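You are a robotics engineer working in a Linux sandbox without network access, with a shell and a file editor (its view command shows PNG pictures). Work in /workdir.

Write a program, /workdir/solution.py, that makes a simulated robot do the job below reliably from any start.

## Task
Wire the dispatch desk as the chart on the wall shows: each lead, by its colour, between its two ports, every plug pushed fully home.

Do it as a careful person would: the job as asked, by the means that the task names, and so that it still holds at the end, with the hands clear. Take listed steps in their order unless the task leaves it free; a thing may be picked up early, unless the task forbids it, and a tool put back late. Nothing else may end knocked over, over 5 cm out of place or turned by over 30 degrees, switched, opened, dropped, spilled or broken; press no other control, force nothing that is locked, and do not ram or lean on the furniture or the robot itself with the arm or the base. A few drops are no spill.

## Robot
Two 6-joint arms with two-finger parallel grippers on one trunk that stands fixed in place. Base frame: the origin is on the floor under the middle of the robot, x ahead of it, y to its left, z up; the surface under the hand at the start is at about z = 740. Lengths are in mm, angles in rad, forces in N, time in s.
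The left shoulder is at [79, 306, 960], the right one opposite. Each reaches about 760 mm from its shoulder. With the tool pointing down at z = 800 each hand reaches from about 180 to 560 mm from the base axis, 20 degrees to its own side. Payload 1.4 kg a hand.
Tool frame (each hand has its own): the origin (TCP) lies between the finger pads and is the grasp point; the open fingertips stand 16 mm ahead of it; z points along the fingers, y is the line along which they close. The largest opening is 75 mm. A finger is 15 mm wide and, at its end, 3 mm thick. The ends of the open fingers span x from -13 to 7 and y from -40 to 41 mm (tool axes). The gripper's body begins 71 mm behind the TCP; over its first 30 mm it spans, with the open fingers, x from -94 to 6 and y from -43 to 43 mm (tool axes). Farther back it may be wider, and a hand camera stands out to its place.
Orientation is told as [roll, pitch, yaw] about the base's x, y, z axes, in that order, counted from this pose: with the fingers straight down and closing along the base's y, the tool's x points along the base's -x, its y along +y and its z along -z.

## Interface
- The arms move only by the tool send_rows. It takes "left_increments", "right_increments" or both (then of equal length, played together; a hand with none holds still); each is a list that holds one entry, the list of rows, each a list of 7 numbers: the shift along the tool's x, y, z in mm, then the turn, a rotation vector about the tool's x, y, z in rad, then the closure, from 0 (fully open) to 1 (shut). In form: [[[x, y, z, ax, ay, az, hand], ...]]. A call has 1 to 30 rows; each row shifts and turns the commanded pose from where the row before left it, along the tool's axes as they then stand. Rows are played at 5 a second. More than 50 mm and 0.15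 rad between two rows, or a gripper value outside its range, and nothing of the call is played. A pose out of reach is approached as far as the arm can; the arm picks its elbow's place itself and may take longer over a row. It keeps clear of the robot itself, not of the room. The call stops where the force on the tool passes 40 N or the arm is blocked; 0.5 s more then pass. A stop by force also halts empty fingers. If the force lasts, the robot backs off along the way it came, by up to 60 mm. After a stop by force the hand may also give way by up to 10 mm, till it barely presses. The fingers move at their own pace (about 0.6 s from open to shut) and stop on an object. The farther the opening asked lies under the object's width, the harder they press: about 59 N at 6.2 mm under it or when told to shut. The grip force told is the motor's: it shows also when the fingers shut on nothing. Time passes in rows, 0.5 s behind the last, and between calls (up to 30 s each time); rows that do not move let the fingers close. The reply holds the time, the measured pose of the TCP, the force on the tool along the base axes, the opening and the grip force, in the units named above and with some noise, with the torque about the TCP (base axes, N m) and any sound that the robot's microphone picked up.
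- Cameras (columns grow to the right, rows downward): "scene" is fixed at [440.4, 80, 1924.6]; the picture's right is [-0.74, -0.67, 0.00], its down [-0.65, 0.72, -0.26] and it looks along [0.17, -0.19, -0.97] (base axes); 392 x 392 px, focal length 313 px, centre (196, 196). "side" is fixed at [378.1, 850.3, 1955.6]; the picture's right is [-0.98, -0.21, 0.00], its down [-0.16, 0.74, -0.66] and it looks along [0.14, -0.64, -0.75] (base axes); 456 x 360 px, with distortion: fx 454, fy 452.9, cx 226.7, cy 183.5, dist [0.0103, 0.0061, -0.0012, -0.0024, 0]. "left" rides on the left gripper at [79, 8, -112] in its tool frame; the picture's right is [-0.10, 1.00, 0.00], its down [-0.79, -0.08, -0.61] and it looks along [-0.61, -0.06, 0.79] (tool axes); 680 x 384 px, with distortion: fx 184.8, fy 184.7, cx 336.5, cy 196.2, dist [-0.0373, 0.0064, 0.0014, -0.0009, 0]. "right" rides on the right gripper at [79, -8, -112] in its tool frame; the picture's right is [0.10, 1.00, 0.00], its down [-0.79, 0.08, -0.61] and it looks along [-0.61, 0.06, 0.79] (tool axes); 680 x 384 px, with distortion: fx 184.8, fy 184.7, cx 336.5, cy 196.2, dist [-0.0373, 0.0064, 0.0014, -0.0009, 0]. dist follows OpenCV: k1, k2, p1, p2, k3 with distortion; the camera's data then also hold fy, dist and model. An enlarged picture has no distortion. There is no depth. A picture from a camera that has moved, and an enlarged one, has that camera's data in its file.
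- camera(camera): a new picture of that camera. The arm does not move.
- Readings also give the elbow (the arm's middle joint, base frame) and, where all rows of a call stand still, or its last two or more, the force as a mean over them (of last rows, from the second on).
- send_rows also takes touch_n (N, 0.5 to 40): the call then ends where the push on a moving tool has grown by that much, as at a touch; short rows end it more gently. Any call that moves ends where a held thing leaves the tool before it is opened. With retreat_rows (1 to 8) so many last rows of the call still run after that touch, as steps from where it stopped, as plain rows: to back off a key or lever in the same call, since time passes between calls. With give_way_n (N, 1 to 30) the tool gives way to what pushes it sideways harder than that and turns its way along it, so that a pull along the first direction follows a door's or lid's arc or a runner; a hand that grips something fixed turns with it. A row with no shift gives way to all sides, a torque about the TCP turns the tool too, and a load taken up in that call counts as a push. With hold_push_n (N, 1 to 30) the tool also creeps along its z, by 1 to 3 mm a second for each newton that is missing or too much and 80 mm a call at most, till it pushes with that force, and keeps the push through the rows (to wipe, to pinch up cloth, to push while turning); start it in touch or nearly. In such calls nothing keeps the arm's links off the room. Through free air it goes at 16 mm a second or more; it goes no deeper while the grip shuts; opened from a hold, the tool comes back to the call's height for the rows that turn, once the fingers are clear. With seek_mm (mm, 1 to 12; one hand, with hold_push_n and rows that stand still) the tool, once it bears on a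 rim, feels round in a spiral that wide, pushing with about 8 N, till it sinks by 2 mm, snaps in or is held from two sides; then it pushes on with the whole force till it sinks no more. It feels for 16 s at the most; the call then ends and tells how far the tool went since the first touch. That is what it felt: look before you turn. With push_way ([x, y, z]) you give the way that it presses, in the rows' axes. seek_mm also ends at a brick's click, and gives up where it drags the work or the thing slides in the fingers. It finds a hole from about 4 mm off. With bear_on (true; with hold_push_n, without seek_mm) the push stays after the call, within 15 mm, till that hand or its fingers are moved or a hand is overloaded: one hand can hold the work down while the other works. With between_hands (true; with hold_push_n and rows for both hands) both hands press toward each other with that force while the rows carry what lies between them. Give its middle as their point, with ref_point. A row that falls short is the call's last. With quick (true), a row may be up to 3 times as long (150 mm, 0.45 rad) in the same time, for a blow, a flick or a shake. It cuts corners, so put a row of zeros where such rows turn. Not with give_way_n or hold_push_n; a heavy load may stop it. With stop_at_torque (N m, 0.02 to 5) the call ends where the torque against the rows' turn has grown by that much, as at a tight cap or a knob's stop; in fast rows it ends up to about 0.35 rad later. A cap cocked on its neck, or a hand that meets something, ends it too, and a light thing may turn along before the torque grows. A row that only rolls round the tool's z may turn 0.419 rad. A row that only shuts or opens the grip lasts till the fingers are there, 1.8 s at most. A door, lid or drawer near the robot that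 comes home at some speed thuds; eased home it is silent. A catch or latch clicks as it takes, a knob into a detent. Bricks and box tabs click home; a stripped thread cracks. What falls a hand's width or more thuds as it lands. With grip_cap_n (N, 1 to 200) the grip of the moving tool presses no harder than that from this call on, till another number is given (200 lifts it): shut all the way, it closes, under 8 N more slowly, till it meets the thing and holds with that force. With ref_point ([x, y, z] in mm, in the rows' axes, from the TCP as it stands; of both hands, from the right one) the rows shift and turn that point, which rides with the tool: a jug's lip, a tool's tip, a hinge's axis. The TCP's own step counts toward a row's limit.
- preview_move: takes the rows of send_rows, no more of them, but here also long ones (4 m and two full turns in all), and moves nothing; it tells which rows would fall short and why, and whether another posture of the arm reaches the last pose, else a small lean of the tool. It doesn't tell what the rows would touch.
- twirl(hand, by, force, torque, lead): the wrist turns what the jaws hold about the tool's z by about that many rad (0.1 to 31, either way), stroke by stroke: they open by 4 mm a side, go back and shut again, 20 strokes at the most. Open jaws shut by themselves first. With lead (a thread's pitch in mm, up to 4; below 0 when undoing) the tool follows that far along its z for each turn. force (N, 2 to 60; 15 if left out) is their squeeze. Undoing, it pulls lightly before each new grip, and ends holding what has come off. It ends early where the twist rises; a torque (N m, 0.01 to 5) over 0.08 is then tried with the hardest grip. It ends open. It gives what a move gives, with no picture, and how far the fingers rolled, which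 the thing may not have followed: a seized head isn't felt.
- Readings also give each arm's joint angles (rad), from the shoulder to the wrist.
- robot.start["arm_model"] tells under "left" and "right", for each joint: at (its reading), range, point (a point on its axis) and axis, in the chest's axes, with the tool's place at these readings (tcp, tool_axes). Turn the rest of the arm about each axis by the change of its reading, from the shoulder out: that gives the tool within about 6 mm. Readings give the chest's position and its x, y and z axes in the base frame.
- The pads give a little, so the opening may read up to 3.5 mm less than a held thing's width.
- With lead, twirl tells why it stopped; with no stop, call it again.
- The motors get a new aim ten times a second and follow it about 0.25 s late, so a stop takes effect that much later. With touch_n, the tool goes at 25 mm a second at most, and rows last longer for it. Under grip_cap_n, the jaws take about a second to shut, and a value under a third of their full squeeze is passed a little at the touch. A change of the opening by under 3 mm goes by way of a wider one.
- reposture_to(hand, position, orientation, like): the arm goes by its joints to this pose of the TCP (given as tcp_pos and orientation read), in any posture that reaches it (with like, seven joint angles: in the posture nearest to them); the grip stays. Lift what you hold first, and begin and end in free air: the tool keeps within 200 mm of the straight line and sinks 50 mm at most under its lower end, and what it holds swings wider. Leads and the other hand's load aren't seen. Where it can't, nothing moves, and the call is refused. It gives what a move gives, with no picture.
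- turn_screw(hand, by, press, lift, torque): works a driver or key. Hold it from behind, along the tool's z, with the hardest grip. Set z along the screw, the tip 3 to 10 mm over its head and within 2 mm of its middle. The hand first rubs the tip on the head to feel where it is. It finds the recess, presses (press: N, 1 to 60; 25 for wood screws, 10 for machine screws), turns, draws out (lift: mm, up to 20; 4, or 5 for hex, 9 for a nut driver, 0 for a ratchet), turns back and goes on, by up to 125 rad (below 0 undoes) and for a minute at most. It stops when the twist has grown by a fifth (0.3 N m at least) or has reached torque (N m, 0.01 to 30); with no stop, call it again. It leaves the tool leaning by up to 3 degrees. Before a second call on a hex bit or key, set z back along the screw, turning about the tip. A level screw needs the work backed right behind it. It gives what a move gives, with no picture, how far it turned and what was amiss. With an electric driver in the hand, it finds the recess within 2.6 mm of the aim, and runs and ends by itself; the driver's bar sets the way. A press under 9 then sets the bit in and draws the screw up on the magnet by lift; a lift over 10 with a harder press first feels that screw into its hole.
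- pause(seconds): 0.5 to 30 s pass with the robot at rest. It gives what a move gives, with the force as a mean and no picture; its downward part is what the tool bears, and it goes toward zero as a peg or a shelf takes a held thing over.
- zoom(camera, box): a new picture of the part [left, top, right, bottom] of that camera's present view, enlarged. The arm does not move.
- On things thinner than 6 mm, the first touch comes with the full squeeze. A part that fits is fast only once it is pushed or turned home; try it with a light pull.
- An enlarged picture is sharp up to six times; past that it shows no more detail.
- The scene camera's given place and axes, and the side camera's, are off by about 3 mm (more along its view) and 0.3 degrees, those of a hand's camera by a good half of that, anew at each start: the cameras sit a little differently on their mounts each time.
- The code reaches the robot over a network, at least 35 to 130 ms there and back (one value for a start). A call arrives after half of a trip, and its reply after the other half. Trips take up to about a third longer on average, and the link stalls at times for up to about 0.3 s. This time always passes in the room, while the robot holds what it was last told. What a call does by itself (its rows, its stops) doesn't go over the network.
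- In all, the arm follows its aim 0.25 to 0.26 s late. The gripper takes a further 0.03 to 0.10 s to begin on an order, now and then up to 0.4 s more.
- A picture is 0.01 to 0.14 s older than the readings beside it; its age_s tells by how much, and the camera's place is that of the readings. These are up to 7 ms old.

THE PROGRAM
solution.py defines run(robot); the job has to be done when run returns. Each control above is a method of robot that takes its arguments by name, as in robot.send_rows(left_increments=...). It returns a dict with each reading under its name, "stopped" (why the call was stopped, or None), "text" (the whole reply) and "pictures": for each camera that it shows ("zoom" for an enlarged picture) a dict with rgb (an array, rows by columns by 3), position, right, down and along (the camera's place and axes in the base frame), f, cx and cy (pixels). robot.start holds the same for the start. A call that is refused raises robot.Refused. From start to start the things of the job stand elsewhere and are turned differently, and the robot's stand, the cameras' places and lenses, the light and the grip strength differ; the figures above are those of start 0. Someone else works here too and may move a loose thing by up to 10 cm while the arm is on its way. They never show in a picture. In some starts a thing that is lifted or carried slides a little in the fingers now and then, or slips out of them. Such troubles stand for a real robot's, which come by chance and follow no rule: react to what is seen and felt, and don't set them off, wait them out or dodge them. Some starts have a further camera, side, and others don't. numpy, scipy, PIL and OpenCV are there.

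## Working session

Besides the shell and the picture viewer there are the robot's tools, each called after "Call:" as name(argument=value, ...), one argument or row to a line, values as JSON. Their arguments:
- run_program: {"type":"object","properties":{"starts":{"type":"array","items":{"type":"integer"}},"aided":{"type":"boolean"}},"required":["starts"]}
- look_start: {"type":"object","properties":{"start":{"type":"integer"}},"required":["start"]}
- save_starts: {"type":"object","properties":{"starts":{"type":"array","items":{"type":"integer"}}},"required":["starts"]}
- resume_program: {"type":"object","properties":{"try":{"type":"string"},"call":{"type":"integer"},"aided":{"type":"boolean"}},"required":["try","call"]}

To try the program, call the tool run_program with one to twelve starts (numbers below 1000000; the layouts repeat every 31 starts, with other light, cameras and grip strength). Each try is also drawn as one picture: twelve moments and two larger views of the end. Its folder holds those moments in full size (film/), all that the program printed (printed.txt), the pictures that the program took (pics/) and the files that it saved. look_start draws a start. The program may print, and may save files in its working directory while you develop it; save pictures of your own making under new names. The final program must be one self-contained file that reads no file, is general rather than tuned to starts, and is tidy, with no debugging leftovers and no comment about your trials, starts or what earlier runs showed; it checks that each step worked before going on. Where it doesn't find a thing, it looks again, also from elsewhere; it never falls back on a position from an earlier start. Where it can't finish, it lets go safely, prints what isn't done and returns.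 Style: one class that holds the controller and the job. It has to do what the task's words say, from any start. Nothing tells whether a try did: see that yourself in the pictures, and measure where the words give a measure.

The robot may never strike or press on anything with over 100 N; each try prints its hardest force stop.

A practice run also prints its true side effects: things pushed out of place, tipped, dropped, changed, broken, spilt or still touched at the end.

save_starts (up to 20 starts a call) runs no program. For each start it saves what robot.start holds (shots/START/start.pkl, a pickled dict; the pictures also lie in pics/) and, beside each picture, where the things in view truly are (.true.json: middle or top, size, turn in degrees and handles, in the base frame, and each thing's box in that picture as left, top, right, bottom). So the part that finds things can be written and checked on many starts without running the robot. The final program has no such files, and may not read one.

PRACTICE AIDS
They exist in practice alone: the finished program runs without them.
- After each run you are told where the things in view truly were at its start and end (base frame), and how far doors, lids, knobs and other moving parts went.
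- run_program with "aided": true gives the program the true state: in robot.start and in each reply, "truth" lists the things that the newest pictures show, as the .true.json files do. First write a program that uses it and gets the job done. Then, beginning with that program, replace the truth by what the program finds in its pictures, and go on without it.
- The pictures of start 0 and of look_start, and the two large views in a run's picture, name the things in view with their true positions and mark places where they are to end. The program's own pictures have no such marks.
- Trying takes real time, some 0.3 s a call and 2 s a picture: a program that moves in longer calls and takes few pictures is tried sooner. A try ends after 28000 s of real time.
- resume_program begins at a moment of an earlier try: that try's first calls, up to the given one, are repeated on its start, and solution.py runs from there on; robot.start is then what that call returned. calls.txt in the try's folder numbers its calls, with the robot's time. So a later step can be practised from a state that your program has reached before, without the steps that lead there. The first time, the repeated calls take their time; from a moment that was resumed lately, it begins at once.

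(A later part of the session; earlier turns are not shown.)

```bash
cd /workdir && cat src/b_faces.py
```

```text
# ----------------------------------------------------------------------------- the devices' fronts
# A device's frame lies on the desk under the middle of its front, with x pointing into the device.
# A port is (label, distance to the right of the middle, kind of plug). Greys are those of the
# front, its lettering and its vents.

DEVICES = {
    "printer": Record(size=(180, 125, 136), level=40.0, vents=14, vent_from=-47.0,
                      greys=(222, 35, 150), ports=(("USB", -31.0, "usb_c"), ("24 V", 29.0, "barrel"))),
    "power": Record(size=(110, 140, 78), level=40.0, vents=16, vent_from=-52.5,
                    greys=(118, 210, 78), ports=(("24 V", -46.0, "barrel"), ("12 V", -1.0, "barrel"),
                                                 ("NET", 44.0, "net"))),
    "computer": Record(size=(150, 180, 72), level=40.0, vents=0, vent_from=0.0,
                       greys=(50, 210, 50), ports=(("NET", -65.5, "net"), ("12 V", -22.5, "barrel"),
                                                   ("USB 1", 20.5, "usb_a"), ("USB 2", 63.5, "usb_a"))),
    "scale": Record(size=(160, 126, 79), level=40.0, vents=14, vent_from=-45.0,
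                    greys=(85, 210, 55), ports=(("USB", -1.0, "usb_c"),)),
}
HOLES = {"usb_a": (13.3, 5.5), "usb_c": (9.6, 3.6), "net": (12.8, 9.0), "barrel": (6.5, 6.5)}
LABEL_WIDTHS = {"USB": 27.3, "24 V": 27.7, "12 V": 27.3, "NET": 27.2, "USB 1": 33.9, "USB 2": 33.7}
LABEL_RISE, VENT_DROP, VENT_PITCH = 17.8, 27.0, 7.0
GLYPHS = {  # the advance and the outlines of each letter, in hundredths of the type size
    " ": (27.8,),
    "U": (72.2, "66,67 53,67 53,21 47,12 41,9 30,10 24,16 22,24 22,67 9,67 9,19 12,11 18,4 33,-1 "
                "45,0 56,4 62,10 67,23"),
    "S": (66.7, "20,66 13,62 8,56 7,47 9,40 18,33 43,26 48,21 48,16 44,11 38,9 24,10 15,18 5,17 "
                "5,13 12,4 20,1 38,-1 49,2 54,5 60,12 61,22 58,29 49,36 24,43 21,46 20,51 25,57 "
                "36,58 43,55 47,50 58,51 58,56 53,63 46,66 32,68"),
    "B": (72.2, "6,67 6,0 44,0 52,2 59,6 64,16 64,25 59,31 52,36 60,44 61,53 58,60 53,64 45,67",
          "19,30 46,29 51,24 51,17 48,12 42,10 19,10", "19,56 41,56 46,53 47,46 45,42 40,40 19,40"),
    "N": (72.2, "5,68 5,0 17,0 17,51 46,0 63,0 63,68 51,68 51,17 22,68"),
    "E": (66.7, "5,68 5,0 61,0 61,10 19,10 19,29 56,29 56,40 19,40 19,58 59,58 59,68"),
    "T": (61.1, "1,68 1,57 23,57 23,0 37,0 37,57 59,57 59,68"),
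    "V": (66.7, "-1,67 24,0 38,0 62,67 48,67 31,14 14,67"),
    "1": (55.6, "23,67 7,56 7,46 23,55 23,9 6,9 6,0 52,0 52,9 37,9 37,67"),
    "2": (55.6, "14,65 6,58 4,49 16,48 20,56 29,58 34,54 36,47 31,40 7,16 3,9 3,0 50,0 50,10 "
                "19,10 23,16 47,39 50,49 47,59 41,65 34,68 21,68"),
    "4": (55.6, "31,67 2,25 2,14 32,14 32,0 45,0 45,14 54,14 54,23 45,23 45,67", "32,53 32,23 12,23"),
}
SHEET = (-110.0, 85.0, 220, 100)  # left, top, width and height of a front's drawing


def label_outlines(text):
    """For each letter of a label its outlines in mm, the label being centred on the origin."""
    letters, pen = [], 0.0
    for letter in text:
        advance, *outlines = GLYPHS[letter]
        if outlines:
            letters.append([np.array([point.split(",") for point in outline.split()], float)
                            + (pen, -33.5) for outline in outlines])
        pen += advance
    left, right = letters[0][0][:, 0].min(), letters[-1][0][:, 0].max()
    size = LABEL_WIDTHS[text] / (right - left)
    return [[(outline - ((left + right) / 2, 0)) * size for outline in letter] for letter in letters]


def box_outline(x, z, width, height):
    return np.array([[-1, -1], [1, -1], [1, 1], [-1, 1]]) * (width / 2, height / 2) + (x, z)


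@lru_cache(maxsize=None)
def front_drawing(name, density):
    """A grey drawing of a device's front, and its marks as rows (right, up, half sizes)."""
    device, fine = DEVICES[name], 12
    ground, ink, vent = device.greys
    sheet = np.full((SHEET[3] * fine, SHEET[2] * fine), ground, np.uint8)
    marks = []

    def draw(outlines, grey):
        cv2.fillPoly(sheet, [np.int32(np.round(((outline - SHEET[:2]) * (fine, -fine) - 0.5) * 16))
                             for outline in outlines], grey, shift=4)

    def mark(outline, margin):
        low, high = outline.min(0), outline.max(0)
        marks.append([*(low + high) / 2, *((high - low) / 2 + margin)])

    angles = np.linspace(0, 2 * np.pi, 33)
    circle = np.column_stack([np.cos(angles), np.sin(angles)]) / 2
    for label, x, kind in device.ports:
        for letter in label_outlines(label):
            letter = [outline + (x, device.level + LABEL_RISE) for outline in letter]
            draw(letter, ink)
            mark(letter[0], 1.2)
        for rim, grey in ((1.3, 180), (0.0, 50)):
            size = np.add(HOLES[kind], rim)
            hole = (circle * size + (x, device.level) if kind == "barrel"
                    else box_outline(x, device.level, *size))
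            draw([hole], grey)
        mark(hole, 2.2)
    for index in range(device.vents):
        slot = box_outline(device.vent_from + VENT_PITCH * index, device.level - VENT_DROP, 3.1, 10.1)
        draw([slot], vent)
        mark(slot, 2.0)
    size = (round(SHEET[2] * density), round(SHEET[3] * density))
    return cv2.resize(sheet.astype(np.float32), size, interpolation=cv2.INTER_AREA), np.array(marks)


def on_front(right, up):
    """Points of a front in the device's frame."""
    return np.stack([np.zeros_like(right), -right, up], -1)


def front_view(picture, device_in_camera, density, margins=(0, 0)):
    """The picture laid flat on a device's front, to match its drawing, and where that is valid."""
    across, down = ((np.arange(round((size + 2 * margin) * density)) + 0.5) / density - margin
                    for size, margin in zip(SHEET[2:], margins))
    pixels = project(picture, apply(device_in_camera,
                                    on_front(*np.meshgrid(SHEET[0] + across, SHEET[1] - down))))
    grey = picture["rgb"] @ np.full(3, 1 / 3, np.float32)
    return sample(grey, pixels, cv2.INTER_CUBIC), in_picture(picture, pixels)


def pixel_size(picture, device_in_camera):
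    """How many mm of a front one pixel covers, across and up."""
    pixels = project(picture, apply(device_in_camera, [[0, 0, 40], [0, 1, 40], [0, 0, 41]]))
    return 1 / np.maximum(np.linalg.norm(pixels[1:] - pixels[0], axis=1), 1e-3)


def detail(image):
    return np.tanh((blur(image, 1.0) - blur(image, 3.0)) / 8)


@lru_cache(maxsize=None)
def front_pattern(name):
    """The marked part of a front's drawing: its corner, its detail and how much each pixel counts."""
    drawing, marks = front_drawing(name, 1)
    left, bottom = np.int32(((marks[:, :2] - marks[:, 2:]).min(0) - 3 - SHEET[:2]) * (1, -1))
    right, top = np.int32(((marks[:, :2] + marks[:, 2:]).max(0) + 2 - SHEET[:2]) * (1, -1))
    weight = np.ones_like(drawing)
    weight[int(SHEET[1] - DEVICES[name].level + VENT_DROP / 3):] = 0.15
    return left, top, detail(drawing)[top:bottom, left:right], weight[top:bottom, left:right]


def find_fronts(picture, names, planes, reach):
    """Slides fronts across and up by `reach` mm in each plane (a device's pose in the camera).

    Returns the best score and pose of each.
    """
    best = {name: (-1.0, planes[0]) for name in names}
    for plane in planes:
        seen, valid = front_view(picture, plane, 1, reach)
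        seen = detail(seen) * valid
        for name in names:
            left, top, wanted, weight = front_pattern(name)
            window = seen[top:, left:][:len(wanted) + 2 * reach[1], :wanted.shape[1] + 2 * reach[0]]
            energy = cv2.matchTemplate(window ** 2, weight, cv2.TM_CCORR) + (weight * wanted ** 2).sum()
            scores = 2 * cv2.matchTemplate(window, weight * wanted, cv2.TM_CCORR) / energy
            _, score, _, (column, row) = cv2.minMaxLoc(scores)
            if score > best[name][0]:
                best[name] = (score, plane @ pose(None, (0, reach[0] - column, reach[1] - row)))
    return best


def peak_offset(before, at, after):
    return 0.5 * (before - after) / np.minimum(before - 2 * at + after, -1e-9)


def match_marks(picture, name, device_in_camera, reach=3.0):
    """Finds a front's marks near where a pose puts them.

    Returns their places in the device's frame, their pixels and the pixels' uncertainty.
    """
    coarse = pixel_size(picture, device_in_camera)
    density = 4 if coarse.min() < 0.5 else 2
    drawing, marks = front_drawing(name, density)
    seen, valid = front_view(picture, device_in_camera, density)
    soft = np.hypot(np.minimum(coarse, 3.0) * density * 0.8, 0.8)
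    drawing, seen = cv2.GaussianBlur(drawing, (0, 0), soft[0], sigmaY=soft[1]), blur(seen, 0.8)
    span = int(np.ceil(reach * density))
    found = []
    for right, up, half_width, half_height in marks:
        left, stop = np.int32((right - SHEET[0] + np.array([-1, 1]) * half_width) * density + 0.5)
        top, bottom = np.int32((SHEET[1] - up + np.array([-1, 1]) * half_height) * density + 0.5)
        if not valid[top:bottom, left:stop].all():
            continue
        patch = drawing[top:bottom, left:stop]
        window = seen[top - span:bottom + span, left - span:stop + span]
        scores = cv2.matchTemplate(window, patch, cv2.TM_CCOEFF_NORMED)
        _, score, _, (column, row) = cv2.minMaxLoc(scores)
        contrast = window[row:row + patch.shape[0], column:column + patch.shape[1]].std() / patch.std()
        if score > 0.85 and contrast > 0.25 and 0 < column < 2 * span and 0 < row < 2 * span:
            across = column - span + peak_offset(*scores[row, column - 1:column + 2])
            down = row - span + peak_offset(*scores[row - 1:row + 2, column])
            found.append([right, up, right + across / density, up - down / density, score])
    found = np.reshape(found, (-1, 5))
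    pixels = project(picture, apply(device_in_camera, on_front(found[:, 2], found[:, 3])))
    doubt = np.hypot(0.15, 0.07 / coarse.mean()) * (1 + 12 * (1 - found[:, 4]))
    return on_front(found[:, 0], found[:, 1]), pixels, doubt


def front_marks(picture, name, device_in_camera):
    """The marks of a front that lies near a guess, matched again as its fitted pose improves."""
    def residual(twist):
        seen = project(picture, apply(nudged(device_in_camera, twist), places))
        return np.r_[((seen - pixels) / doubt[:, None]).ravel(), twist / spread(6, 2)]

    for reach in (3.0, 3.0, 1.5):
        places, pixels, doubt = match_marks(picture, name, device_in_camera, reach)
        if len(places) < 2:
            break
        twist = solve(residual, np.zeros(6), spread(0.01, 0.01), 8, 2 * len(places))[0]
        device_in_camera = nudged(device_in_camera, twist)
    return Record(places=places, pixels=pixels, doubt=doubt, pose=device_in_camera,
                  distinct=(places[:, 2] > DEVICES[name].level - VENT_DROP).sum())
```

```bash
cd /workdir && cat src/c_arm.py
```

```text
# ---------------------------------------------------------------------------------------- the arm
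# Joint angles here: base yaw, three pitches counted from straight up, wrist yaw, wrist roll.

STIFFNESS = np.array([80.0, 80.0, 80.0, 10.0, 10.0, 10.0]) * 1000  # N mm per rad
FRICTION = np.array([4.0, 8.0, 8.0, 7.0, 7.0, 6.0]) / 1000  # rad that a joint trails its aim
MID_POSTURE = np.array([0.0, 0.5, 1.7, 0.4, 0.0, 0.0])


def build_arm(model, chest):
    """Link lengths and joint limits from the robot's description of an arm."""
    joints = [0, 1, 3, 4, 5, 6]
    points, axes = np.array(model["point"])[joints] + chest, np.array(model["axis"])[joints]
    tool = pose(Rotation.from_matrix(np.array(model["tool_axes"]).T).as_matrix(),
                np.add(model["tcp"], chest))
    wrist = points[5] + axes[5] * ((points[4] - points[5]) @ axes[5])
    base = np.r_[points[0, :2], points[1, 2]]
    chain = np.array([base, points[1], points[2], points[3], wrist])
    arm = Record(base=base, links=np.linalg.norm(np.diff(chain, axis=0), axis=1),
                 wrist=apply(inverse(tool), wrist))
    angles = joint_angles(arm, tool)
    signs = np.sign((arm_chain(arm, angles)[1] * axes).sum(1))
    room = np.array(model["range"])[joints] - np.array(model["at"])[joints, None]
    arm.limits = angles[:, None] + np.sort(room * signs[:, None], axis=1)
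    return arm


def arm_chain(arm, angles):
    """The tool's pose, the joints' axes and a point on each axis."""
    frame, place = turn(UP * angles[0]), arm.base
    axes, points = [UP], [place]
    place = place + frame[:, 0] * arm.links[0]
    for angle, length in zip(angles[1:4], arm.links[1:]):
        axes.append(frame[:, 1])
        points.append(place)
        frame = frame @ turn((0, angle, 0))
        place = place + frame[:, 2] * length
    axes.append(frame[:, 0])
    frame = frame @ turn((angles[4], 0, 0)) @ turn((0, 0, angles[5]))
    return (pose(frame, place - frame @ arm.wrist), np.array(axes + [frame[:, 2]]),
            np.array(points + [place, place]))


def joint_angles(arm, tool):
    """Inverse kinematics with the elbow up; out of reach, the elbow comes out straight."""
    wrist = apply(tool, arm.wrist) - arm.base
    yaw = np.arctan2(wrist[1], wrist[0])
    local = turn(-UP * yaw) @ tool[:3, :3]
    pitch = np.arctan2(local[0, 2], local[2, 2]) % (2 * np.pi)
    offset, upper, fore, short = arm.links
    out = np.hypot(*wrist[:2]) - offset - short * np.sin(pitch)
    up = wrist[2] - short * np.cos(pitch)
    elbow = np.arccos(np.clip((out ** 2 + up ** 2 - upper ** 2 - fore ** 2) / (2 * upper * fore), -1, 1))
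    shoulder = np.arctan2(out, up) - np.arctan2(fore * np.sin(elbow), upper + fore * np.cos(elbow))
    return np.array([yaw, shoulder, elbow, pitch - shoulder - elbow,
                     -np.arcsin(np.clip(local[1, 2], -1, 1)), np.arctan2(local[1, 0], local[1, 1])])


def joint_torques(arm, angles, force, point=(0, 0, 0)):
    """The torques (N mm) with which a point of the tool exerts a force."""
    tool, axes, points = arm_chain(arm, angles)
    return np.cross(axes, apply(tool, point) - points) @ force


def joint_errors(arm, angles, errors):
    """How far the joints stand from their readings: by offset, by gain and by the arm's weight."""
    tool, axes, points = arm_chain(arm, angles)
    masses = ((points[1:3].mean(0), 1.2, 2), (points[2:4].mean(0), 0.9, 3), (points[4], 0.5, 4),
              (apply(tool, (-40, 0, -110)), 1.0, 6))
    load = np.zeros(6)
    for place, mass, carriers in masses:
        lever = (place - points[:carriers]) * mass * 9.81e-3
        load[:carriers] += lever[:, 0] * axes[:carriers, 1] - lever[:, 1] * axes[:carriers, 0]
    return errors[:6] + errors[6:12] * (angles - MID_POSTURE) + errors[12:18] * load


def joint_room(arm, angles):
    """How far (rad) a posture is from the nearest joint limit or a stretched elbow."""
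    return min((angles - arm.limits[:, 0]).min(), (arm.limits[:, 1] - angles).min(), (angles[2] - 0.3) / 2)


def leaning(place, yaw, lean):
    """A pose of the tool with the fingers pointing down and `lean` degrees ahead."""
    return pose(about("z", yaw) @ about("y", -lean) @ TOOL_DOWN, place)


def corners(*ranges):
    return np.stack(np.meshgrid(*ranges), -1).reshape(-1, 3).astype(float)


FINGERTIP = np.array([[7.0, 0.0, 16.7], [-6.0, 0.0, 16.7]])
BEAM = (np.eye(4), (-200, -435, 0), (172, 435, 876))  # where the robot keeps its hands out


@lru_cache(maxsize=None)
def hand_shape(opening):
    """Points on the fingers, the gripper's body, the wrist and the camera, in the tool's frame."""
    fingers = [corners((7, -6 - 0.9 * back), np.array([-1, 1]) * (opening / 2 + 3 + 0.28 * back), 16.7 - back)
               for back in (0, 12, 25, 45, 65, 87)]
    return np.vstack(fingers + [corners((-94, -44, 6), (-47, 0, 47), (-71, -117)),
                                corners((-80, -8), (-36, 36), (-160, -205)),
                                corners((35, 65, 88), (-20, 20), (-102, -138))])


def clearance(points, boxes):
    """The least distance from any of the points to any box, given as (frame, low, high)."""
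    least = np.inf
    for frame, low, high in boxes:
        local = apply(inverse(frame), points)
        beyond = np.maximum(low - local, local - high)
        least = min(least, (np.linalg.norm(np.maximum(beyond, 0), axis=1)
                            + np.minimum(beyond.max(1), 0)).min())
    return least
```

```bash
cd /workdir && cat src/d_plugs.py
```

```text
# -------------------------------------------------------------------------------------- the plugs
# A plug's frame lies in the middle of its shoulder, with x pointing out through its metal tip.

PLUGS = {"usb_a": Record(width=17.0, height=10.0, tip=(9.0, 12.0, 4.5)),
         "usb_c": Record(width=14.0, height=10.0, tip=(6.5, 8.3, 2.6)),
         "net": Record(width=14.0, height=12.0, tip=(13.0, 11.7, 8.0)),
         "barrel": Record(width=12.0, height=12.0, tip=(9.5, 5.5, 5.5))}
BODY, TAIL = 28.0, 38.0  # from the shoulder to the end of the body, and to the start of the cable
MAP_LEVEL = DESK + 5.5
DESK_COLOUR = np.array([0.93, 0.855, 0.735], np.float32)  # with a white plug as 1


def ramp(values, zero, one):
    return np.clip((values - zero) / (one - zero), 0, 1)


def desk_colour(rgb):
    """The colour of the bare desk in a picture that shows much of it."""
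    pixels = rgb[::3, ::3].reshape(-1, 3).astype(np.float32) + 1
    tints = np.log(pixels[:, ::2] / pixels[:, 1:2])
    likely = pixels[:, 1] > 0.6 * np.percentile(pixels[:, 1], 85)
    middle = np.log(DESK_COLOUR[::2] / DESK_COLOUR[1]) - (0.0, 0.05)
    for radius in (0.25, 0.12, 0.08, 0.06):
        near = likely & (np.linalg.norm(tints - middle, axis=1) < radius)
        if near.sum() < 50:
            return None
        middle = np.median(tints[near], axis=0)
    return np.median(pixels[near], axis=0)


def likeness(balanced, colour):
    """How much each pixel looks like a lead of this colour, from 0 to 1."""
    red, green, blue = np.moveaxis(balanced, -1, 0)
    if colour == "red":
        return ramp((red - np.maximum(green, blue)) / (red + 0.08), 0.3, 0.5)
    if colour == "green":
        return ramp((green - np.maximum(red, blue)) / (green + 0.08), 0.08, 0.28)
    if colour == "yellow":
        return (ramp((green - blue) / (green + 0.08), 0.33, 0.53)
                * ramp(red / (green + 0.01), 0.8, 1.0) * ramp(green / (red + 0.01), 0.5, 0.65))
    if colour == "white":
        return (ramp(np.abs(red - blue + 0.01) / (red + 0.05), 0.16, 0.08) * ramp(green, 0.35, 0.55)
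                * ramp(np.abs(2 * green - red - blue) / (green + 0.05), 0.3, 0.2))
    return ramp(balanced.max(-1), 0.5, 0.26)


@lru_cache(maxsize=None)
def plug_parts(kind):
    """Points whose convex hulls are a plug's body, its strain relief, its tip and its cable's start."""
    def section(x, width, height, round_):
        angles = np.linspace(0, 2 * np.pi, 40, endpoint=False)
        outline = (np.column_stack([np.cos(angles), np.sin(angles)]) * (width / 2, height / 2)
                   if round_ else box_outline(0, 0, width, height))
        return np.column_stack([np.full(len(outline), x), outline])

    plug, round_, edge = PLUGS[kind], kind == "barrel", 1.2
    body = []
    for angle in np.radians([0, 30, 60, 90]):
        along, inset = edge * (1 - np.cos(angle)), 2 * edge * (1 - np.sin(angle))
        body += [section(x, plug.width - inset, plug.height - inset, round_)
                 for x in (-along, along - BODY)]
    if not round_:
        ball = np.array([turn(UP * yaw) @ (np.cos(pitch), 0, np.sin(pitch))
                         for yaw in np.radians(range(0, 360, 30))
                         for pitch in np.radians(range(-90, 91, 30))])
        corners = np.vstack([section(x, plug.width - 2 * edge, plug.height - 2 * edge, False)
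                             for x in (-edge, edge - BODY)])
        body = [corner + edge * ball for corner in corners]
    return (np.vstack(body),
            np.vstack([section(-BODY, 7.6, 7.6, True), section(-TAIL, 5.6, 5.6, True)]),
            np.vstack([section(x, *plug.tip[1:], round_) for x in (0, plug.tip[0] - 1)]),
            np.vstack([section(-TAIL, 4.5, 4.5, True), section(-TAIL - 14, 8, 8, True)]))


def plug_outline(picture, kind, plug_in_camera, spacing=1.0):
    """Points of a plug on its outline as seen, with their outward normals in the picture."""
    parts = plug_parts(kind)
    flats = [project(picture, apply(plug_in_camera, part)).astype(np.float32) for part in parts]
    hulls = [cv2.convexHull(pixels, returnPoints=False)[:, 0] for pixels in flats]
    scale = picture["f"] / max(plug_in_camera[2, 3], 30.0)
    hiding = (0, 1, 3) if inverse(plug_in_camera)[0, 3] < 0 else (0, 1, 2, 3)
    places, normals = [], []
    for index in (0, 1):
        ring = np.r_[hulls[index], hulls[index][0]]
        sides = np.diff(flats[index][ring], axis=0)
        lengths = np.linalg.norm(sides, axis=1) + 1e-6
        run = np.r_[0, np.cumsum(lengths)]
        at = np.arange(0, run[-1], max(spacing * scale, run[-1] / 200))
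        side = np.searchsorted(run, at, "right") - 1
        points = np.column_stack([np.interp(at, run, values) for values in parts[index][ring].T])
        free = [all(cv2.pointPolygonTest(flats[other][hulls[other]], tuple(pixel), True) < -0.2 * scale
                    for other in hiding if other != index)
                for pixel in project(picture, apply(plug_in_camera, points))]
        places.append(points[free])
        normals.append((sides[side, ::-1] * (1, -1) / lengths[side, None])[free])
    return np.vstack(places), np.vstack(normals), scale


def prepared(picture, camera, colour, desk):
    """What the plug finders need of a picture, for one colour."""
    balanced = blur(picture["rgb"].astype(np.float32), 0.6) * (DESK_COLOUR / desk)
    return Record(picture=picture, camera=camera, balanced=balanced, like=likeness(balanced, colour))


def seen_at(view, image, points):
    """One of a view's images at a two-dimensional array of points; zero where they are out of sight."""
    local = apply(inverse(view.camera), points)
    pixels = project(view.picture, local)
    values = sample(image, pixels)
    values[~in_picture(view.picture, pixels) | (local[..., 2] < 40)] = 0
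    return values


def grid(*ranges):
    """All shifts within (reach, step) along x, y and z."""
    return corners(*[np.arange(-int(reach / step), int(reach / step) + 1) * step for reach, step in ranges])


def search_plug(view, kind, guesses, shifts, count=1):
    """Tries each guess of a plug's pose with all shifts; returns the best as (score, pose).

    The score tells how much more the colour shows within the outline than around it.
    """
    results = []
    for guess in guesses:
        local = inverse(view.camera) @ guess
        places, normals, scale = plug_outline(view.picture, kind, local, 2.0)
        pixels = project(view.picture, apply(local, places) + (shifts @ view.camera[:3, :3])[:, None])
        scores = np.mean([sample(view.like, pixels - step * normals)
                          - sample(view.like, pixels + step * normals)
                          for step in (max(0.7 * scale, 1.2), max(1.8 * scale, 2.0))], axis=(0, 2))
        results.append((scores.max(), shifted(guess, shifts[scores.argmax()])))
    return sorted(results, key=lambda result: -result[0])[:count]


def outline_edges(view, kind, plug, reach):
    """Finds the edges within `reach` mm of a plug's outline."""
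    local = inverse(view.camera) @ plug
    places, normals, scale = plug_outline(view.picture, kind, local)
    pixels = project(view.picture, apply(local, places))
    step = max(0.5, 0.08 * scale)
    gap, span = int(round(max(1.5, 0.45 * scale) / step)), int(max(2.0, reach * scale) / step)
    across = np.arange(-span - gap, span + gap + 1) * step
    lines = [pixels[:, None] + across[:, None] * normals[:, None]
             + part * scale * (normals[:, ::-1] * (1, -1))[:, None] for part in (-0.3, 0, 0.3)]
    shades = np.mean([sample(view.balanced, line) for line in lines], axis=0)
    likes = np.mean([sample(view.like, line) for line in lines], axis=0)
    dim, light = np.sqrt(shades + 0.02) * 1.5, shades ** 2
    strength, slope = (np.linalg.norm(ndimage.gaussian_filter1d(values, 1.3, axis=1, order=1), axis=2)[:, gap:-gap]
                       for values in (dim, light))
    border = likes[:, :-2 * gap] * (1.25 - likes[:, 2 * gap:])
    rows, best = np.arange(len(places)), (strength * border)[:, 1:-1].argmax(1) + 1
    for _ in range(3):
        best = np.clip(best + np.argmax([slope[rows, best + k] for k in (-1, 0, 1)], axis=0) - 1,
                       1, 2 * span - 1)
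    offset = best - span + np.clip(peak_offset(*[slope[rows, best + k] for k in (-1, 0, 1)]), -1, 1)
    contrast = np.linalg.norm(dim[rows, best] - dim[rows, best + 2 * gap], axis=1) + 1e-6
    doubt = np.hypot(0.3, 0.08 * scale) * (1 + 0.05 / contrast) / np.sqrt(border[rows, best] + 1e-3)
    wanted = in_picture(view.picture, pixels, 3)
    good = wanted & (border[rows, best] > 0.14) & (contrast > 0.05)
    return Record(places=places[good], normals=normals[good], doubt=doubt[good], wanted=places[wanted],
                  pixels=(pixels + normals * (offset * step)[:, None])[good])


def fit_plug(view, kind, prior, deviations):
    """Fits a plug's pose to its edges; `deviations` bound it around `prior`, in the plug's axes.

    A colour may seem to swell or shrink the plug a little. The fit's quality is the share of
    the outline that lies on edges, the front end counting more.
    """
    def placed(x):
        return prior @ middle @ pose(turn(x[3:6]), x[:3]) @ inverse(middle)

    def misfit(x):
        seen = project(view.picture, apply(inverse(view.camera) @ placed(x), edges.places))
        return (((seen - edges.pixels) * edges.normals).sum(1) + x[6]) / edges.doubt

    middle, twist, deviations = pose(None, (-BODY / 2, 0, 0)), np.zeros(7), np.r_[deviations, 0.6]
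    for reach in (2.0, 1.2, 0.7):
        edges = outline_edges(view, kind, placed(twist), reach)
        if len(edges.places) < 12:
            return Record(kind=kind, pose=prior, quality=0.0)
        twist = solve(lambda x: np.r_[misfit(x), x / deviations], twist, deviations / 500, 5, len(edges.places))[0]
    agreed = edges.places[np.abs(misfit(twist)) < 2.5]
    front = (agreed[:, 0] > -2).sum() / max((edges.wanted[:, 0] > -2).sum(), 3)
    return Record(kind=kind, pose=placed(twist),
                  quality=0.75 * len(agreed) / len(edges.wanted) + 0.25 * front
                  - 0.004 * np.sum((twist / deviations) ** 2))


def turned(middle, yaw, pitch=0.0, roll=0.0):
    """The pose of a plug by the middle of its body; a pitch above zero dips the tip."""
    return pose(about("z", yaw) @ about("y", pitch) @ about("x", roll), middle) @ pose(None, (BODY / 2, 0, 0))


def lying(kind, place, yaw, pitch=0.0, roll=0.0):
    """The pose of a plug that rests on the desk with the middle of its body over a place."""
    plug = turned((*place[:2], DESK), yaw, pitch, roll)
    return shifted(plug, UP * (DESK - apply(plug, np.vstack(plug_parts(kind)[:3]))[:, 2].min()))


def middle_of(plug):
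    return apply(plug, (-BODY / 2, 0, 0))


def attitude(plug):
    """A plug's yaw, pitch and roll in degrees; both ways up count as the same."""
    yaw, pitch, roll = Rotation.from_matrix(plug[:3, :3]).as_euler("ZYX", degrees=True)
    return yaw, pitch, wrap(2 * roll) / 2


def desk_points(low, high):
    """A millimetre grid at the height of a lying plug's middle, indexed by x and y."""
    x, y = np.meshgrid(np.arange(low[0], high[0]), np.arange(low[1], high[1]), indexing="ij")
    return np.stack([x, y, np.full(x.shape, MAP_LEVEL)], -1)


def cast(camera, points):
    """The desk points that lie behind these points, as a camera sees them."""
    rays = points - camera[:3, 3]
    return camera[:3, 3] + rays * (MAP_LEVEL - camera[2, 3]) / rays[:, 2:]


def outline_score(view, kind, plug):
    return search_plug(view, kind, [plug], np.zeros((1, 3)))[0][0]


def fit_lying(view, kind, guesses, shifts, count=3):
    """The best fit of a lying plug near some guesses; its merit is 1 where all of it shows."""
    rays = np.array([[(-TAIL - run * np.cos(bend), run * np.sin(bend), -1) for run in (3, 7, 11, 15)]
                     for bend in np.linspace(-0.5, 0.5, 9)])
    best = Record(kind=kind, pose=guesses[0], merit=0.0)
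    for score, guess in search_plug(view, kind, guesses, shifts, count):
        if score > 0.25:
            fit = fit_plug(view, kind, guess, spread([6, 6, 1.5], [6, 3, 10]))
            level = turned(middle_of(fit.pose), *attitude(fit.pose)[:2])
            fit.merit = (0.45 * outline_score(view, kind, fit.pose) + 0.35 * fit.quality
                         + 0.2 * seen_at(view, view.like, apply(level, rays)).mean(1).max())
            best = max(best, fit, key=lambda each: each.merit)
    return best


def fit_tilted(view, level_fit):
    """The better of a level fit and the best fit of that plug tipped or rolled."""
    if not 0 < level_fit.merit < 0.96:
        return level_fit
    kind, middle = level_fit.kind, middle_of(level_fit.pose)
    rolls = (0,) if kind == "barrel" else (0, 22, -22, 45, -45, 68, -68, 90)
    guesses = [lying(kind, middle, heading(level_fit.pose) + yaw, pitch, roll)
               for yaw, pitch, roll in product((-6, 0, 6), (-8, 0, 9, 18), rolls)]
    fit = fit_lying(view, kind, guesses, grid((14, 1.0), (14, 1.0), (0, 1)), 6)
    return fit if fit.merit > level_fit.merit + 0.04 else level_fit


def find_lying(view, kind, points, allowed):
    """The plugs of a view's colour that lie on the allowed part of a grid of desk points."""
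    thick = blur(seen_at(view, view.like, points) * allowed, 3.5)
    blobs = blur(thick, 2) - blur(thick, 12)
    peaks = np.argwhere((blobs == ndimage.maximum_filter(blobs, 17)) & (blobs > 0.2) & (thick > 0.52))
    fits = [fit_lying(view, kind, [lying(kind, points[tuple(peak)], yaw) for yaw in range(0, 360, 12)],
                      grid((10, 1.25), (10, 1.25), (0, 1)))
            for peak in sorted(peaks, key=lambda at: -blobs[tuple(at)])[:6]]
    return [fit for fit in fits if fit.merit > 0.58]


@lru_cache(maxsize=None)
def body_rim(kind):
    """Points round the section of a plug's body, with their outward normals."""
    plug = PLUGS[kind]
    radius = plug.width / 2 if kind == "barrel" else 1.2
    angles = np.linspace(0, 2 * np.pi, 64, endpoint=False)
    ways = np.column_stack([0 * angles, np.cos(angles) * plug.width, np.sin(angles) * plug.height]) / 2
    ways /= np.maximum(np.abs(np.cos(angles)), np.abs(np.sin(angles)))[:, None]
    reach = np.array([0, plug.width / 2 - radius, plug.height / 2 - radius])
    core = np.clip(ways, -reach, reach)
    normals = (ways - core) / np.linalg.norm(ways - core, axis=1, keepdims=True)
    return core + radius * normals, normals


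def rim_scores(view, plug, places, normals, shifts):
    """For each shift of a plug, in its own axes, how well these rim points lie on edges of its colour."""
    def beside(image, way):
        return [seen_at(view, image, apply(plug, places + side * way + shifts[:, None])) for side in (-1, 1)]

    across, along = (np.linalg.norm(np.subtract(*beside(view.shades, 0.3 * way)), axis=2)
                     for way in (normals, np.cross(normals, (1, 0, 0))))
    inside, outside = beside(view.like, 0.7 * normals)
    return np.mean((across - along) / (across + along + 0.15) * (0.6 + 0.4 * inside) + 0.4 * (inside - outside), 1)


def rear_faces(view, kind, prior):
    """The likeliest poses of a held plug's rear face, at different heights, each with its score."""
    places, normals = body_rim(kind)
    beside_cable, shifts = np.abs(places[:, 1]) > 3, grid((6, 3), (1.5, 0.3), (9, 0.3))
    rolls = np.array([0] if kind == "barrel" else [0, 6, -6, 12, -12])
    faces = [prior @ pose(about("x", roll), (0.8 - BODY, 0, 0)) for roll in rolls]
    scores = (np.array([rim_scores(view, face, places[beside_cable], normals[beside_cable], shifts) for face in faces])
              - np.linalg.norm(shifts[:, :2] / (50, 20), axis=1) - np.abs(rolls[:, None]) / 150)
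    found = []
    for _ in range(4):
        face, shift = np.unravel_index(scores.argmax(), scores.shape)
        found.append((scores.max(), faces[face] @ pose(None, shifts[shift])))
        scores[:, np.abs(shifts[:, 2] - shifts[shift, 2]) < 1.7] = -1
    return found


def fit_held(view, kind, prior):
    """Finds a plug between the fingers: its place by its rear face, its pitch by its front edge."""
    (places, normals), size, length = body_rim(kind), PLUGS[kind], BODY - 1.6
    view.shades = np.log(blur(view.balanced, view.picture["f"] / 1000) + 0.05)
    top = (normals[:, 2] > 0.7) & (np.abs(places[:, 1]) < size.width / 2 - 1.8)
    shifts, fits = grid((0, 1), (0.6, 0.3), (13, 0.15)), []
    beyond = corners(0, range(-3, 4), np.arange(1, 6) + size.height / 2) + shifts[:, None]
    for rear, face in rear_faces(view, kind, prior):
        eye, ahead = apply(inverse(face), view.camera[:3, 3]), face @ pose(None, (length, 0, 0))
        top_shown = shifts[:, 2] - length * (eye[2] - size.height / 2) / eye[0]
        front = (rim_scores(view, ahead, places[top], normals[top], shifts) - 0.25 * (top_shown < 1.5) - (top_shown < -1)
                 - 0.3 * seen_at(view, view.like, apply(ahead, beyond)).mean(1))
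        slid = (inverse(prior) @ face)[2, 3] + shifts[:, 2] / 3
        scores = front + rear - np.linalg.norm(shifts / (1, 10, 45), axis=1) - np.abs(slid) / 25
        _, left, up = shifts[scores.argmax()] / length
        fits.append(Record(pose=face @ pose(turn((0, -up, left))) @ pose(None, (BODY - 0.8, 0, 0)),
                           score=scores.max(), rear=rear, front=front[scores.argmax()]))
    return max(fits, key=lambda fit: fit.score)


def find_cable(like, points):
    """Places along the thin lines in a map of one colour, with the lines' directions in degrees."""
    xx, xy, yy = (ndimage.gaussian_filter(like, 2.5, order) for order in ((2, 0), (1, 1), (0, 2)))
    ridge = np.hypot(xx - yy, 2 * xy) - xx - yy
    on = (ridge > 0.08) & (ridge > 0.93 * ndimage.maximum_filter(ridge, 5)) & (blur(like, 4) < 0.5)
    return points[on], np.degrees(np.arctan2(2 * xy, xx - yy)[on] / 2)


def same_plug(one, other):
    along, across = np.abs(about("z", -heading(one)) @ (middle_of(other) - middle_of(one)))[:2]
    return along < 24 and across < 9


def grasp_on(height, yaw, lean, at):
    """The tool's pose on a plug: fingertips level with its underside, `at` mm behind the shoulder."""
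    tool = leaning((0, 0, 0), yaw, lean)
    tips = apply(tool, FINGERTIP)
    touch = np.average(tips, axis=0, weights=np.exp(-tips[:, 2] / 5))
    return shifted(tool, (-at - touch[0], 0, -height / 2 - tips[:, 2].min()))
```

```bash
cd /workdir && cat src/m_core.py
```

```text
# ------------------------------------------------------------------------ the controller and the job

CHART = {"green": (("printer", "USB"), ("computer", "USB 1")),
         "red": (("printer", "24 V"), ("power", "24 V")),
         "black": (("power", "12 V"), ("computer", "12 V")),
         "yellow": (("power", "NET"), ("computer", "NET")),
         "white": (("computer", "USB 2"), ("scale", "USB"))}
LEAN = 40.0  # degrees by which the fingers lean ahead, to stay clear of a front while plugging
GRIP_AT = 19.0  # mm behind its shoulder at which a plug is gripped for that
HOVER = 45.0  # mm above a grasp from where the hand takes a last look
PAD_GIVE = 1.1  # mm by which the opening reads less than a held plug's width
AIMS = np.array([(0, 0, 0.4), (0, 0, 1.0), (0, 0, -1.3), (0, 1.3, 0.6), (0, -1.3, 0.6)])  # off a port's middle
FLEX = 0.3  # mm by which the readings run ahead of the plug for each newton of push

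ARM_DOUBT = np.radians([2.5] * 6 + [0.8] * 6 + [0.05, 0.1, 0.15, 0.3, 0.3, 0.3])
ARM_SAG = np.radians([0, 0.2, 0.25, 0.35, 0.2, 0])
MOUNT_DOUBT = spread(1.8, 0.2)
SLACK_DOUBT = spread(1.0, 0.3)
SCENE_DOUBT = np.array([7.0, 7.0])
DEVICE_DOUBT = np.array([60.0, 60.0, 15.0])


class DeskWiring:
    """The controller and the job.

    One Kalman filter holds what the cameras tell: each arm's joint errors, each camera's seat
    on its mount, the slack left over at the present pose, and where the devices stand.
    A step that does not work out raises RuntimeError, and the job goes on from a new look.
    """

    def __init__(self, robot):
        self.robot = robot
        self.readings = robot.start
        self.heard = set()
        self.state, self.doubt = np.zeros(0), np.zeros((0, 0))
        self.hands = [self.add_hand(name) for name in HANDS]
        self.devices = {name: self.add_unknowns(np.zeros(3), DEVICE_DOUBT) for name in DEVICES}
        self.scene = self.add_unknowns(np.zeros(2), SCENE_DOUBT)
        self.known, self.sought, self.registered = set(), set(DEVICES), False
        self.ports = [Record(colour=colour, device=device, label=label, across=across, kind=kind,
                             filled=False, inspected=False, plug_seen=None, rolls=0, misses=0)
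                      for colour, ends in CHART.items() for device, wanted in ends
                      for label, across, kind in DEVICES[device].ports if label == wanted]
        self.desk = None
        self.desk_colours = {}
        self.setbacks = dict.fromkeys(CHART, 0)
        self.tried = []
        self.in_doubt = []

    # ---- the filter

    def add_unknowns(self, values, deviations):
        part = np.arange(len(values)) + len(self.state)
        self.state = np.r_[self.state, values]
        self.doubt = np.pad(self.doubt, (0, len(values)))
        self.doubt[part, part] = np.square(deviations)
        return part

    def add_hand(self, name):
        start = self.robot.start
        hand = Record(name=name, side=1 if name == "left" else -1, lens=start["pictures"][name],
                      arm=build_arm(start["arm_model"][name], np.array(start["chest position"])),
                      errors=self.add_unknowns(np.r_[np.zeros(12), ARM_SAG], ARM_DOUBT),
                      mount=self.add_unknowns(np.zeros(6), MOUNT_DOUBT),
                      slack=self.add_unknowns(np.zeros(6), SLACK_DOUBT),
                      opening=75.0, plug=None, parked=False, taught=False)
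        hand.aim = self.read_tool(hand)
        hand.camera = inverse(hand.aim) @ camera_pose(hand.lens)
        return hand

    def read_tool(self, hand):
        rotation = Rotation.from_euler("xyz", self.readings[f"{hand.name}_orientation"]).as_matrix()
        return pose(rotation @ TOOL_DOWN, self.readings[f"{hand.name}_tcp_pos"])

    def read_angles(self, hand):
        return joint_angles(hand.arm, self.read_tool(hand))

    def tool(self, hand, state=None):
        """Where the tool truly is."""
        state = self.state if state is None else state
        angles = self.read_angles(hand)
        angles = angles + joint_errors(hand.arm, angles, state[hand.errors])
        return nudged(arm_chain(hand.arm, angles)[0], state[hand.slack])

    def angles_for(self, hand, tool):
        """The joint readings at which the tool truly has this pose."""
        true = joint_angles(hand.arm, nudged(tool, -self.state[hand.slack]))
        angles = true
        for _ in range(3):
            angles = true - joint_errors(hand.arm, angles, self.state[hand.errors])
        return angles

    def camera_on_tool(self, hand, state=None):
        return nudged(hand.camera, (self.state if state is None else state)[hand.mount])

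    def camera(self, hand, state=None):
        return self.tool(hand, state) @ self.camera_on_tool(hand, state)

    def device(self, name, state=None):
        return flat(*(self.state if state is None else state)[self.devices[name]])

    def revised(self, parts, residual):
        """The filter's state and doubt after a measurement whose residual depends on some parts."""
        used = np.concatenate(parts)
        root = np.linalg.cholesky(self.doubt[np.ix_(used, used)])
        gain = np.linalg.solve(root, self.doubt[used]).T
        count = len(residual(self.state))
        step, information = solve(lambda x: np.r_[residual(self.state + gain @ x), x],
                                  np.zeros(len(used)), np.full(len(used), 1e-3), 3)
        step, information = solve(lambda x: np.r_[residual(self.state + gain @ x), x],
                                  step, np.full(len(used), 1e-3), 3, count)
        shrink = np.eye(len(used)) - np.linalg.inv(information)
        return self.state + gain @ step, self.doubt - gain @ shrink @ gain.T, step @ step

    def loosen(self, part, deviations):
        self.doubt[part, part] += np.square(deviations)

    def age_slack(self, hand, moved):
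        """The slack known at one pose tells less the farther the hand has gone."""
        keep = np.exp(-(np.linalg.norm(moved / spread(150, 40)) + 0.01))
        self.state[hand.slack] *= keep
        self.doubt[hand.slack] *= keep
        self.doubt[:, hand.slack] *= keep
        self.loosen(hand.slack, SLACK_DOUBT * np.sqrt(1 - keep ** 2))

    # ---- sounds and pictures

    def listen(self, reply):
        self.heard.update(re.findall(r"\b(snap|pop)\b", reply["text"]))
        return reply

    def enlarged(self, name, pixel, factor):
        size = np.array(self.robot.start["pictures"][name]["rgb"].shape[1::-1])
        half = size / np.clip(factor, 1.2, 6.0) / 2
        middle = np.clip(pixel, half, size - half)
        box = [int(round(edge)) for edge in (*(middle - half), *(middle + half))]
        return self.listen(self.robot.zoom(camera=name, box=box))["pictures"]["zoom"]

    def close_view(self, hand, point, width):
        """An enlarged picture that shows about `width` mm around a point."""
        local = apply(inverse(self.camera(hand)), point)
        factor = hand.lens["rgb"].shape[1] * local[2] / (hand.lens["f"] * width)
        return self.enlarged(hand.name, project(hand.lens, local), factor)

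    def view(self, name, picture, camera, colour):
        """A picture prepared for finding one colour, with the desk as the measure of its light."""
        desk = desk_colour(picture["rgb"])
        if desk is not None:
            self.desk_colours[name] = desk
        return prepared(picture, camera, colour, self.desk_colours.get(name, DESK_COLOUR * 200))

    def absorb(self, hand, picture, name, marks):
        """Updates the filter from a front's marks, unless it cannot explain them."""
        def residual(state):
            seen = apply(inverse(self.camera(hand, state)) @ self.device(name, state), marks.places)
            return ((project(picture, seen) - marks.pixels) / marks.doubt[:, None]).ravel()

        state, doubt, surprise = self.revised([hand.errors, hand.mount, hand.slack,
                                               self.devices[name]], residual)
        if surprise > 45 or np.median(np.abs(residual(state))) > 1.6:
            return False
        self.state, self.doubt = state, doubt
        return True

    def discover(self, hand, picture):
        """Looks for the fronts that are sought anywhere in a picture, and measures each in a closer one."""
        camera = self.camera(hand)
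        planes = [inverse(camera) @ flat(camera[0, 3] + distance, camera[1, 3], yaw)
                  for distance in np.geomspace(150, 440, 21) for yaw in range(-25, 26, 5)]
        guesses = find_fronts(picture, sorted(self.sought), planes, (260, 60))
        for name in sorted(guesses, key=lambda name: -len(DEVICES[name].ports)):
            score, guess = guesses[name]
            if score < 0.42:
                continue
            closer = self.close_view(hand, apply(self.camera(hand) @ guess, (0, 0, DEVICES[name].level)), 230)
            marks = front_marks(closer, name, front_marks(picture, name, guess).pose)
            if marks.distinct >= 2 + 2 * len(DEVICES[name].ports):
                seen, part = self.camera(hand) @ marks.pose, self.devices[name]
                before = self.state.copy(), self.doubt.copy()
                self.state[part] = *seen[:2, 3], heading(seen)
                self.doubt[part] = self.doubt[:, part] = 0
                self.loosen(part, DEVICE_DOUBT)
                if self.absorb(hand, closer, name, marks):
                    self.known.add(name)
                    self.sought.discard(name)
                else:
                    self.state, self.doubt = before

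    def track(self, hand, picture, fresh=None):
        """Updates the filter from the known fronts in a picture; returns those that it showed.

        The front named as `fresh` has just been measured, so that its vents alone will do.
        """
        shown = []
        for name in sorted(self.known, key=lambda name: np.linalg.norm(
                self.device(name)[:3, 3] - self.tool(hand)[:3, 3])):
            guess = inverse(self.camera(hand)) @ self.device(name)
            places = apply(guess, on_front(*front_drawing(name, 1)[1][:, :2].T))
            if (inverse(guess)[0, 3] > -30 or pixel_size(picture, guess).max() > 2.0
                    or (in_picture(picture, project(picture, places)) & (places[:, 2] > 40)).sum() < 3):
                continue
            marks = front_marks(picture, name, guess)
            sure = name == fresh and len(marks.places) >= 6
            if marks.distinct < 4 and not sure:
                guess = find_fronts(picture, [name], [guess], (25, 25))[name][1]
                marks = max(marks, front_marks(picture, name, guess), key=lambda found: found.distinct)
            if (sure or marks.distinct >= 3) and self.absorb(hand, picture, name, marks):
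                shown.append(name)
        return shown

    # ---- motion

    def play(self, hand, postures):
        """Sends a hand through commanded postures; returns whether all were played."""
        hand.parked = False
        for first in range(0, len(postures), 30):
            rows = []
            for angles in postures[first:first + 30]:
                step = inverse(hand.aim) @ arm_chain(hand.arm, angles)[0]
                shift, spin = step[:3, 3].round(1), turn_vector(step[:3, :3]).round(3)
                rows.append([*map(float, shift), *map(float, spin), float(1 - hand.opening / 75)])
                hand.aim = hand.aim @ pose(turn(spin), shift)
            before = self.read_tool(hand)
            self.readings = self.listen(self.robot.send_rows(**{f"{hand.name}_increments": [rows]}))
            self.age_slack(hand, twist_between(before, self.read_tool(hand)))
            if self.readings["stopped"] or "out of reach" in self.readings["text"]:
                hand.aim = self.read_tool(hand)
                return False
        return True

    def ramp_to(self, hand, start, goal, pace):
        """Postures from one to another, the tool going `pace` mm a row at most."""
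        twist = twist_between(arm_chain(hand.arm, start)[0], arm_chain(hand.arm, goal)[0])
        count = int(max(np.linalg.norm(twist[:3]) / pace,
                        np.linalg.norm(twist[3:]) / min(0.13, pace / 150))) + 1
        return list(np.linspace(start, goal, count + 1)[1:])

    def command(self, hand, angles, pace=8.0):
        return self.play(hand, self.ramp_to(hand, joint_angles(hand.arm, hand.aim), angles, pace) + [angles])

    def tension(self, hand):
        return joint_angles(hand.arm, hand.aim) - self.read_angles(hand)

    def steer(self, hand, goal, pace=8.0):
        """A short step to a true pose, keeping the tension that carries the joints' friction."""
        played = self.command(hand, self.angles_for(hand, goal) + self.tension(hand), pace)
        self.check_hold(hand)
        if not played:
            raise RuntimeError(f"the {hand.name} arm was stopped")

    def grip(self, hand, opening):
        """Sets the fingers and returns the opening that they came to."""
        hand.opening = opening
        self.play(hand, [joint_angles(hand.arm, hand.aim)] * 4)
        return self.readings[f"{hand.name}_opening"]

    def port_pose(self, port):
        """The pose of a plug that is home in this port."""
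        return self.device(port.device) @ pose(None, (0, -port.across, DEVICES[port.device].level))

    def obstacles(self):
        """The devices and the plugs in them, as boxes."""
        boxes = []
        for name in sorted(self.known):
            depth, width, height = DEVICES[name].size
            boxes.append((self.device(name), (0, -width / 2, 0), (depth, width / 2, height)))
        return boxes + [(self.port_pose(port), (-TAIL - 2, -9, -6), (0, 9, 6))
                        for port in self.ports if port.filled]

    def room(self, hand, tool):
        """How far (rad) the arm is from its limits with the tool at this pose; 100 mm count as 1."""
        room = joint_room(hand.arm, joint_angles(hand.arm, tool))
        if room < -0.14:
            return room
        angles = self.angles_for(hand, tool)
        return min(joint_room(hand.arm, angles),
                   clearance(apply(arm_chain(hand.arm, angles)[0], hand_shape(16)), [BEAM]) / 100)

    def path(self, hand, stops):
        """Postures along straight lines between true poses, the wrist turning as its joints allow."""
        low, high = hand.arm.limits.T + [[0.02], [-0.02]]
        low[2] = 0.3
        ends = [np.clip(self.angles_for(hand, stop), low, high) for stop in stops]
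        postures = []
        for first, last in zip(ends, ends[1:]):
            start, goal = (arm_chain(hand.arm, angles)[0][:3, 3] for angles in (first, last))
            count = int(max(np.linalg.norm(goal - start) / 24, np.abs(last - first).max() / 0.1)) + 1
            for part in np.arange(1, count + 1) / count:
                rotation = arm_chain(hand.arm, first + (last - first) * part)[0][:3, :3]
                postures.append(np.clip(joint_angles(hand.arm, pose(rotation, start + (goal - start) * part)),
                                        low, high))
        return postures

    def free_space(self, hand, postures):
        """The hand's least distance from any obstacle over some postures."""
        def swept(all_angles):
            return np.vstack([apply(arm_chain(hand.arm, angles)[0], shape) for angles in all_angles])

        shape = hand_shape(round(max(hand.opening, 16)))
        if hand.plug:
            shape = np.vstack([shape, apply(self.held(hand), corners((13, -TAIL), (-8, 8), -6))])
        true = [angles + joint_errors(hand.arm, angles, self.state[hand.errors]) for angles in postures]
        return min(clearance(swept(true), self.obstacles()), 3 * clearance(swept(postures), [BEAM]))

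    def travel(self, hand, goal, lowest=80.0):
        """Takes the tool to a true pose, `lowest` mm over the desk or as much higher as it must."""
        start = self.tool(hand)
        needed = min(15.0, self.free_space(hand, [self.read_angles(hand), self.angles_for(hand, goal)]) - 3)
        routes = []
        for height in DESK + lowest + np.array([0, 35, 80, 135, 190]):
            over = [shifted(end, UP * max(0, height - end[2, 3])) for end in (start, goal)]
            route = self.path(hand, [start, *over, goal])
            routes.append((self.free_space(hand, route), route))
            if routes[-1][0] >= needed:
                break
        postures = [joint_angles(hand.arm, hand.aim)]
        for angles in max(routes, key=lambda each: round(each[0]))[1]:
            if np.abs(angles - postures[-1]).max() > 0.004:
                postures += self.ramp_to(hand, postures[-1], angles, 30.0 if hand.plug else 45.0)
        played = self.play(hand, postures[1:] + postures[-1:])
        miss = twist_between(hand.aim, self.read_tool(hand))
        if not played or np.linalg.norm(miss[:3]) > 25:
            hand.aim = self.read_tool(hand)
            self.check_hold(hand)
            raise RuntimeError(f"the {hand.name} arm did not get where it was sent")
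        hand.aim = nudged(hand.aim, 0.25 * miss)
        self.check_hold(hand)

    def park(self):
        """Takes both hands out of the view from above."""
        for hand in self.hands:
            if not hand.parked:
                self.travel(hand, leaning((235, 470 * hand.side, 1000), 40 * hand.side, 0))
                hand.parked = True

    def held(self, hand):
        """The held plug's pose in the tool's frame."""
        return self.camera_on_tool(hand) @ hand.plug.in_camera

    def check_hold(self, hand):
        if hand.plug and self.readings[f"{hand.name}_opening"] < hand.plug.least_opening:
            colour, hand.plug = hand.plug.colour, None
            raise RuntimeError(f"the {colour} plug slipped out of the fingers")
```

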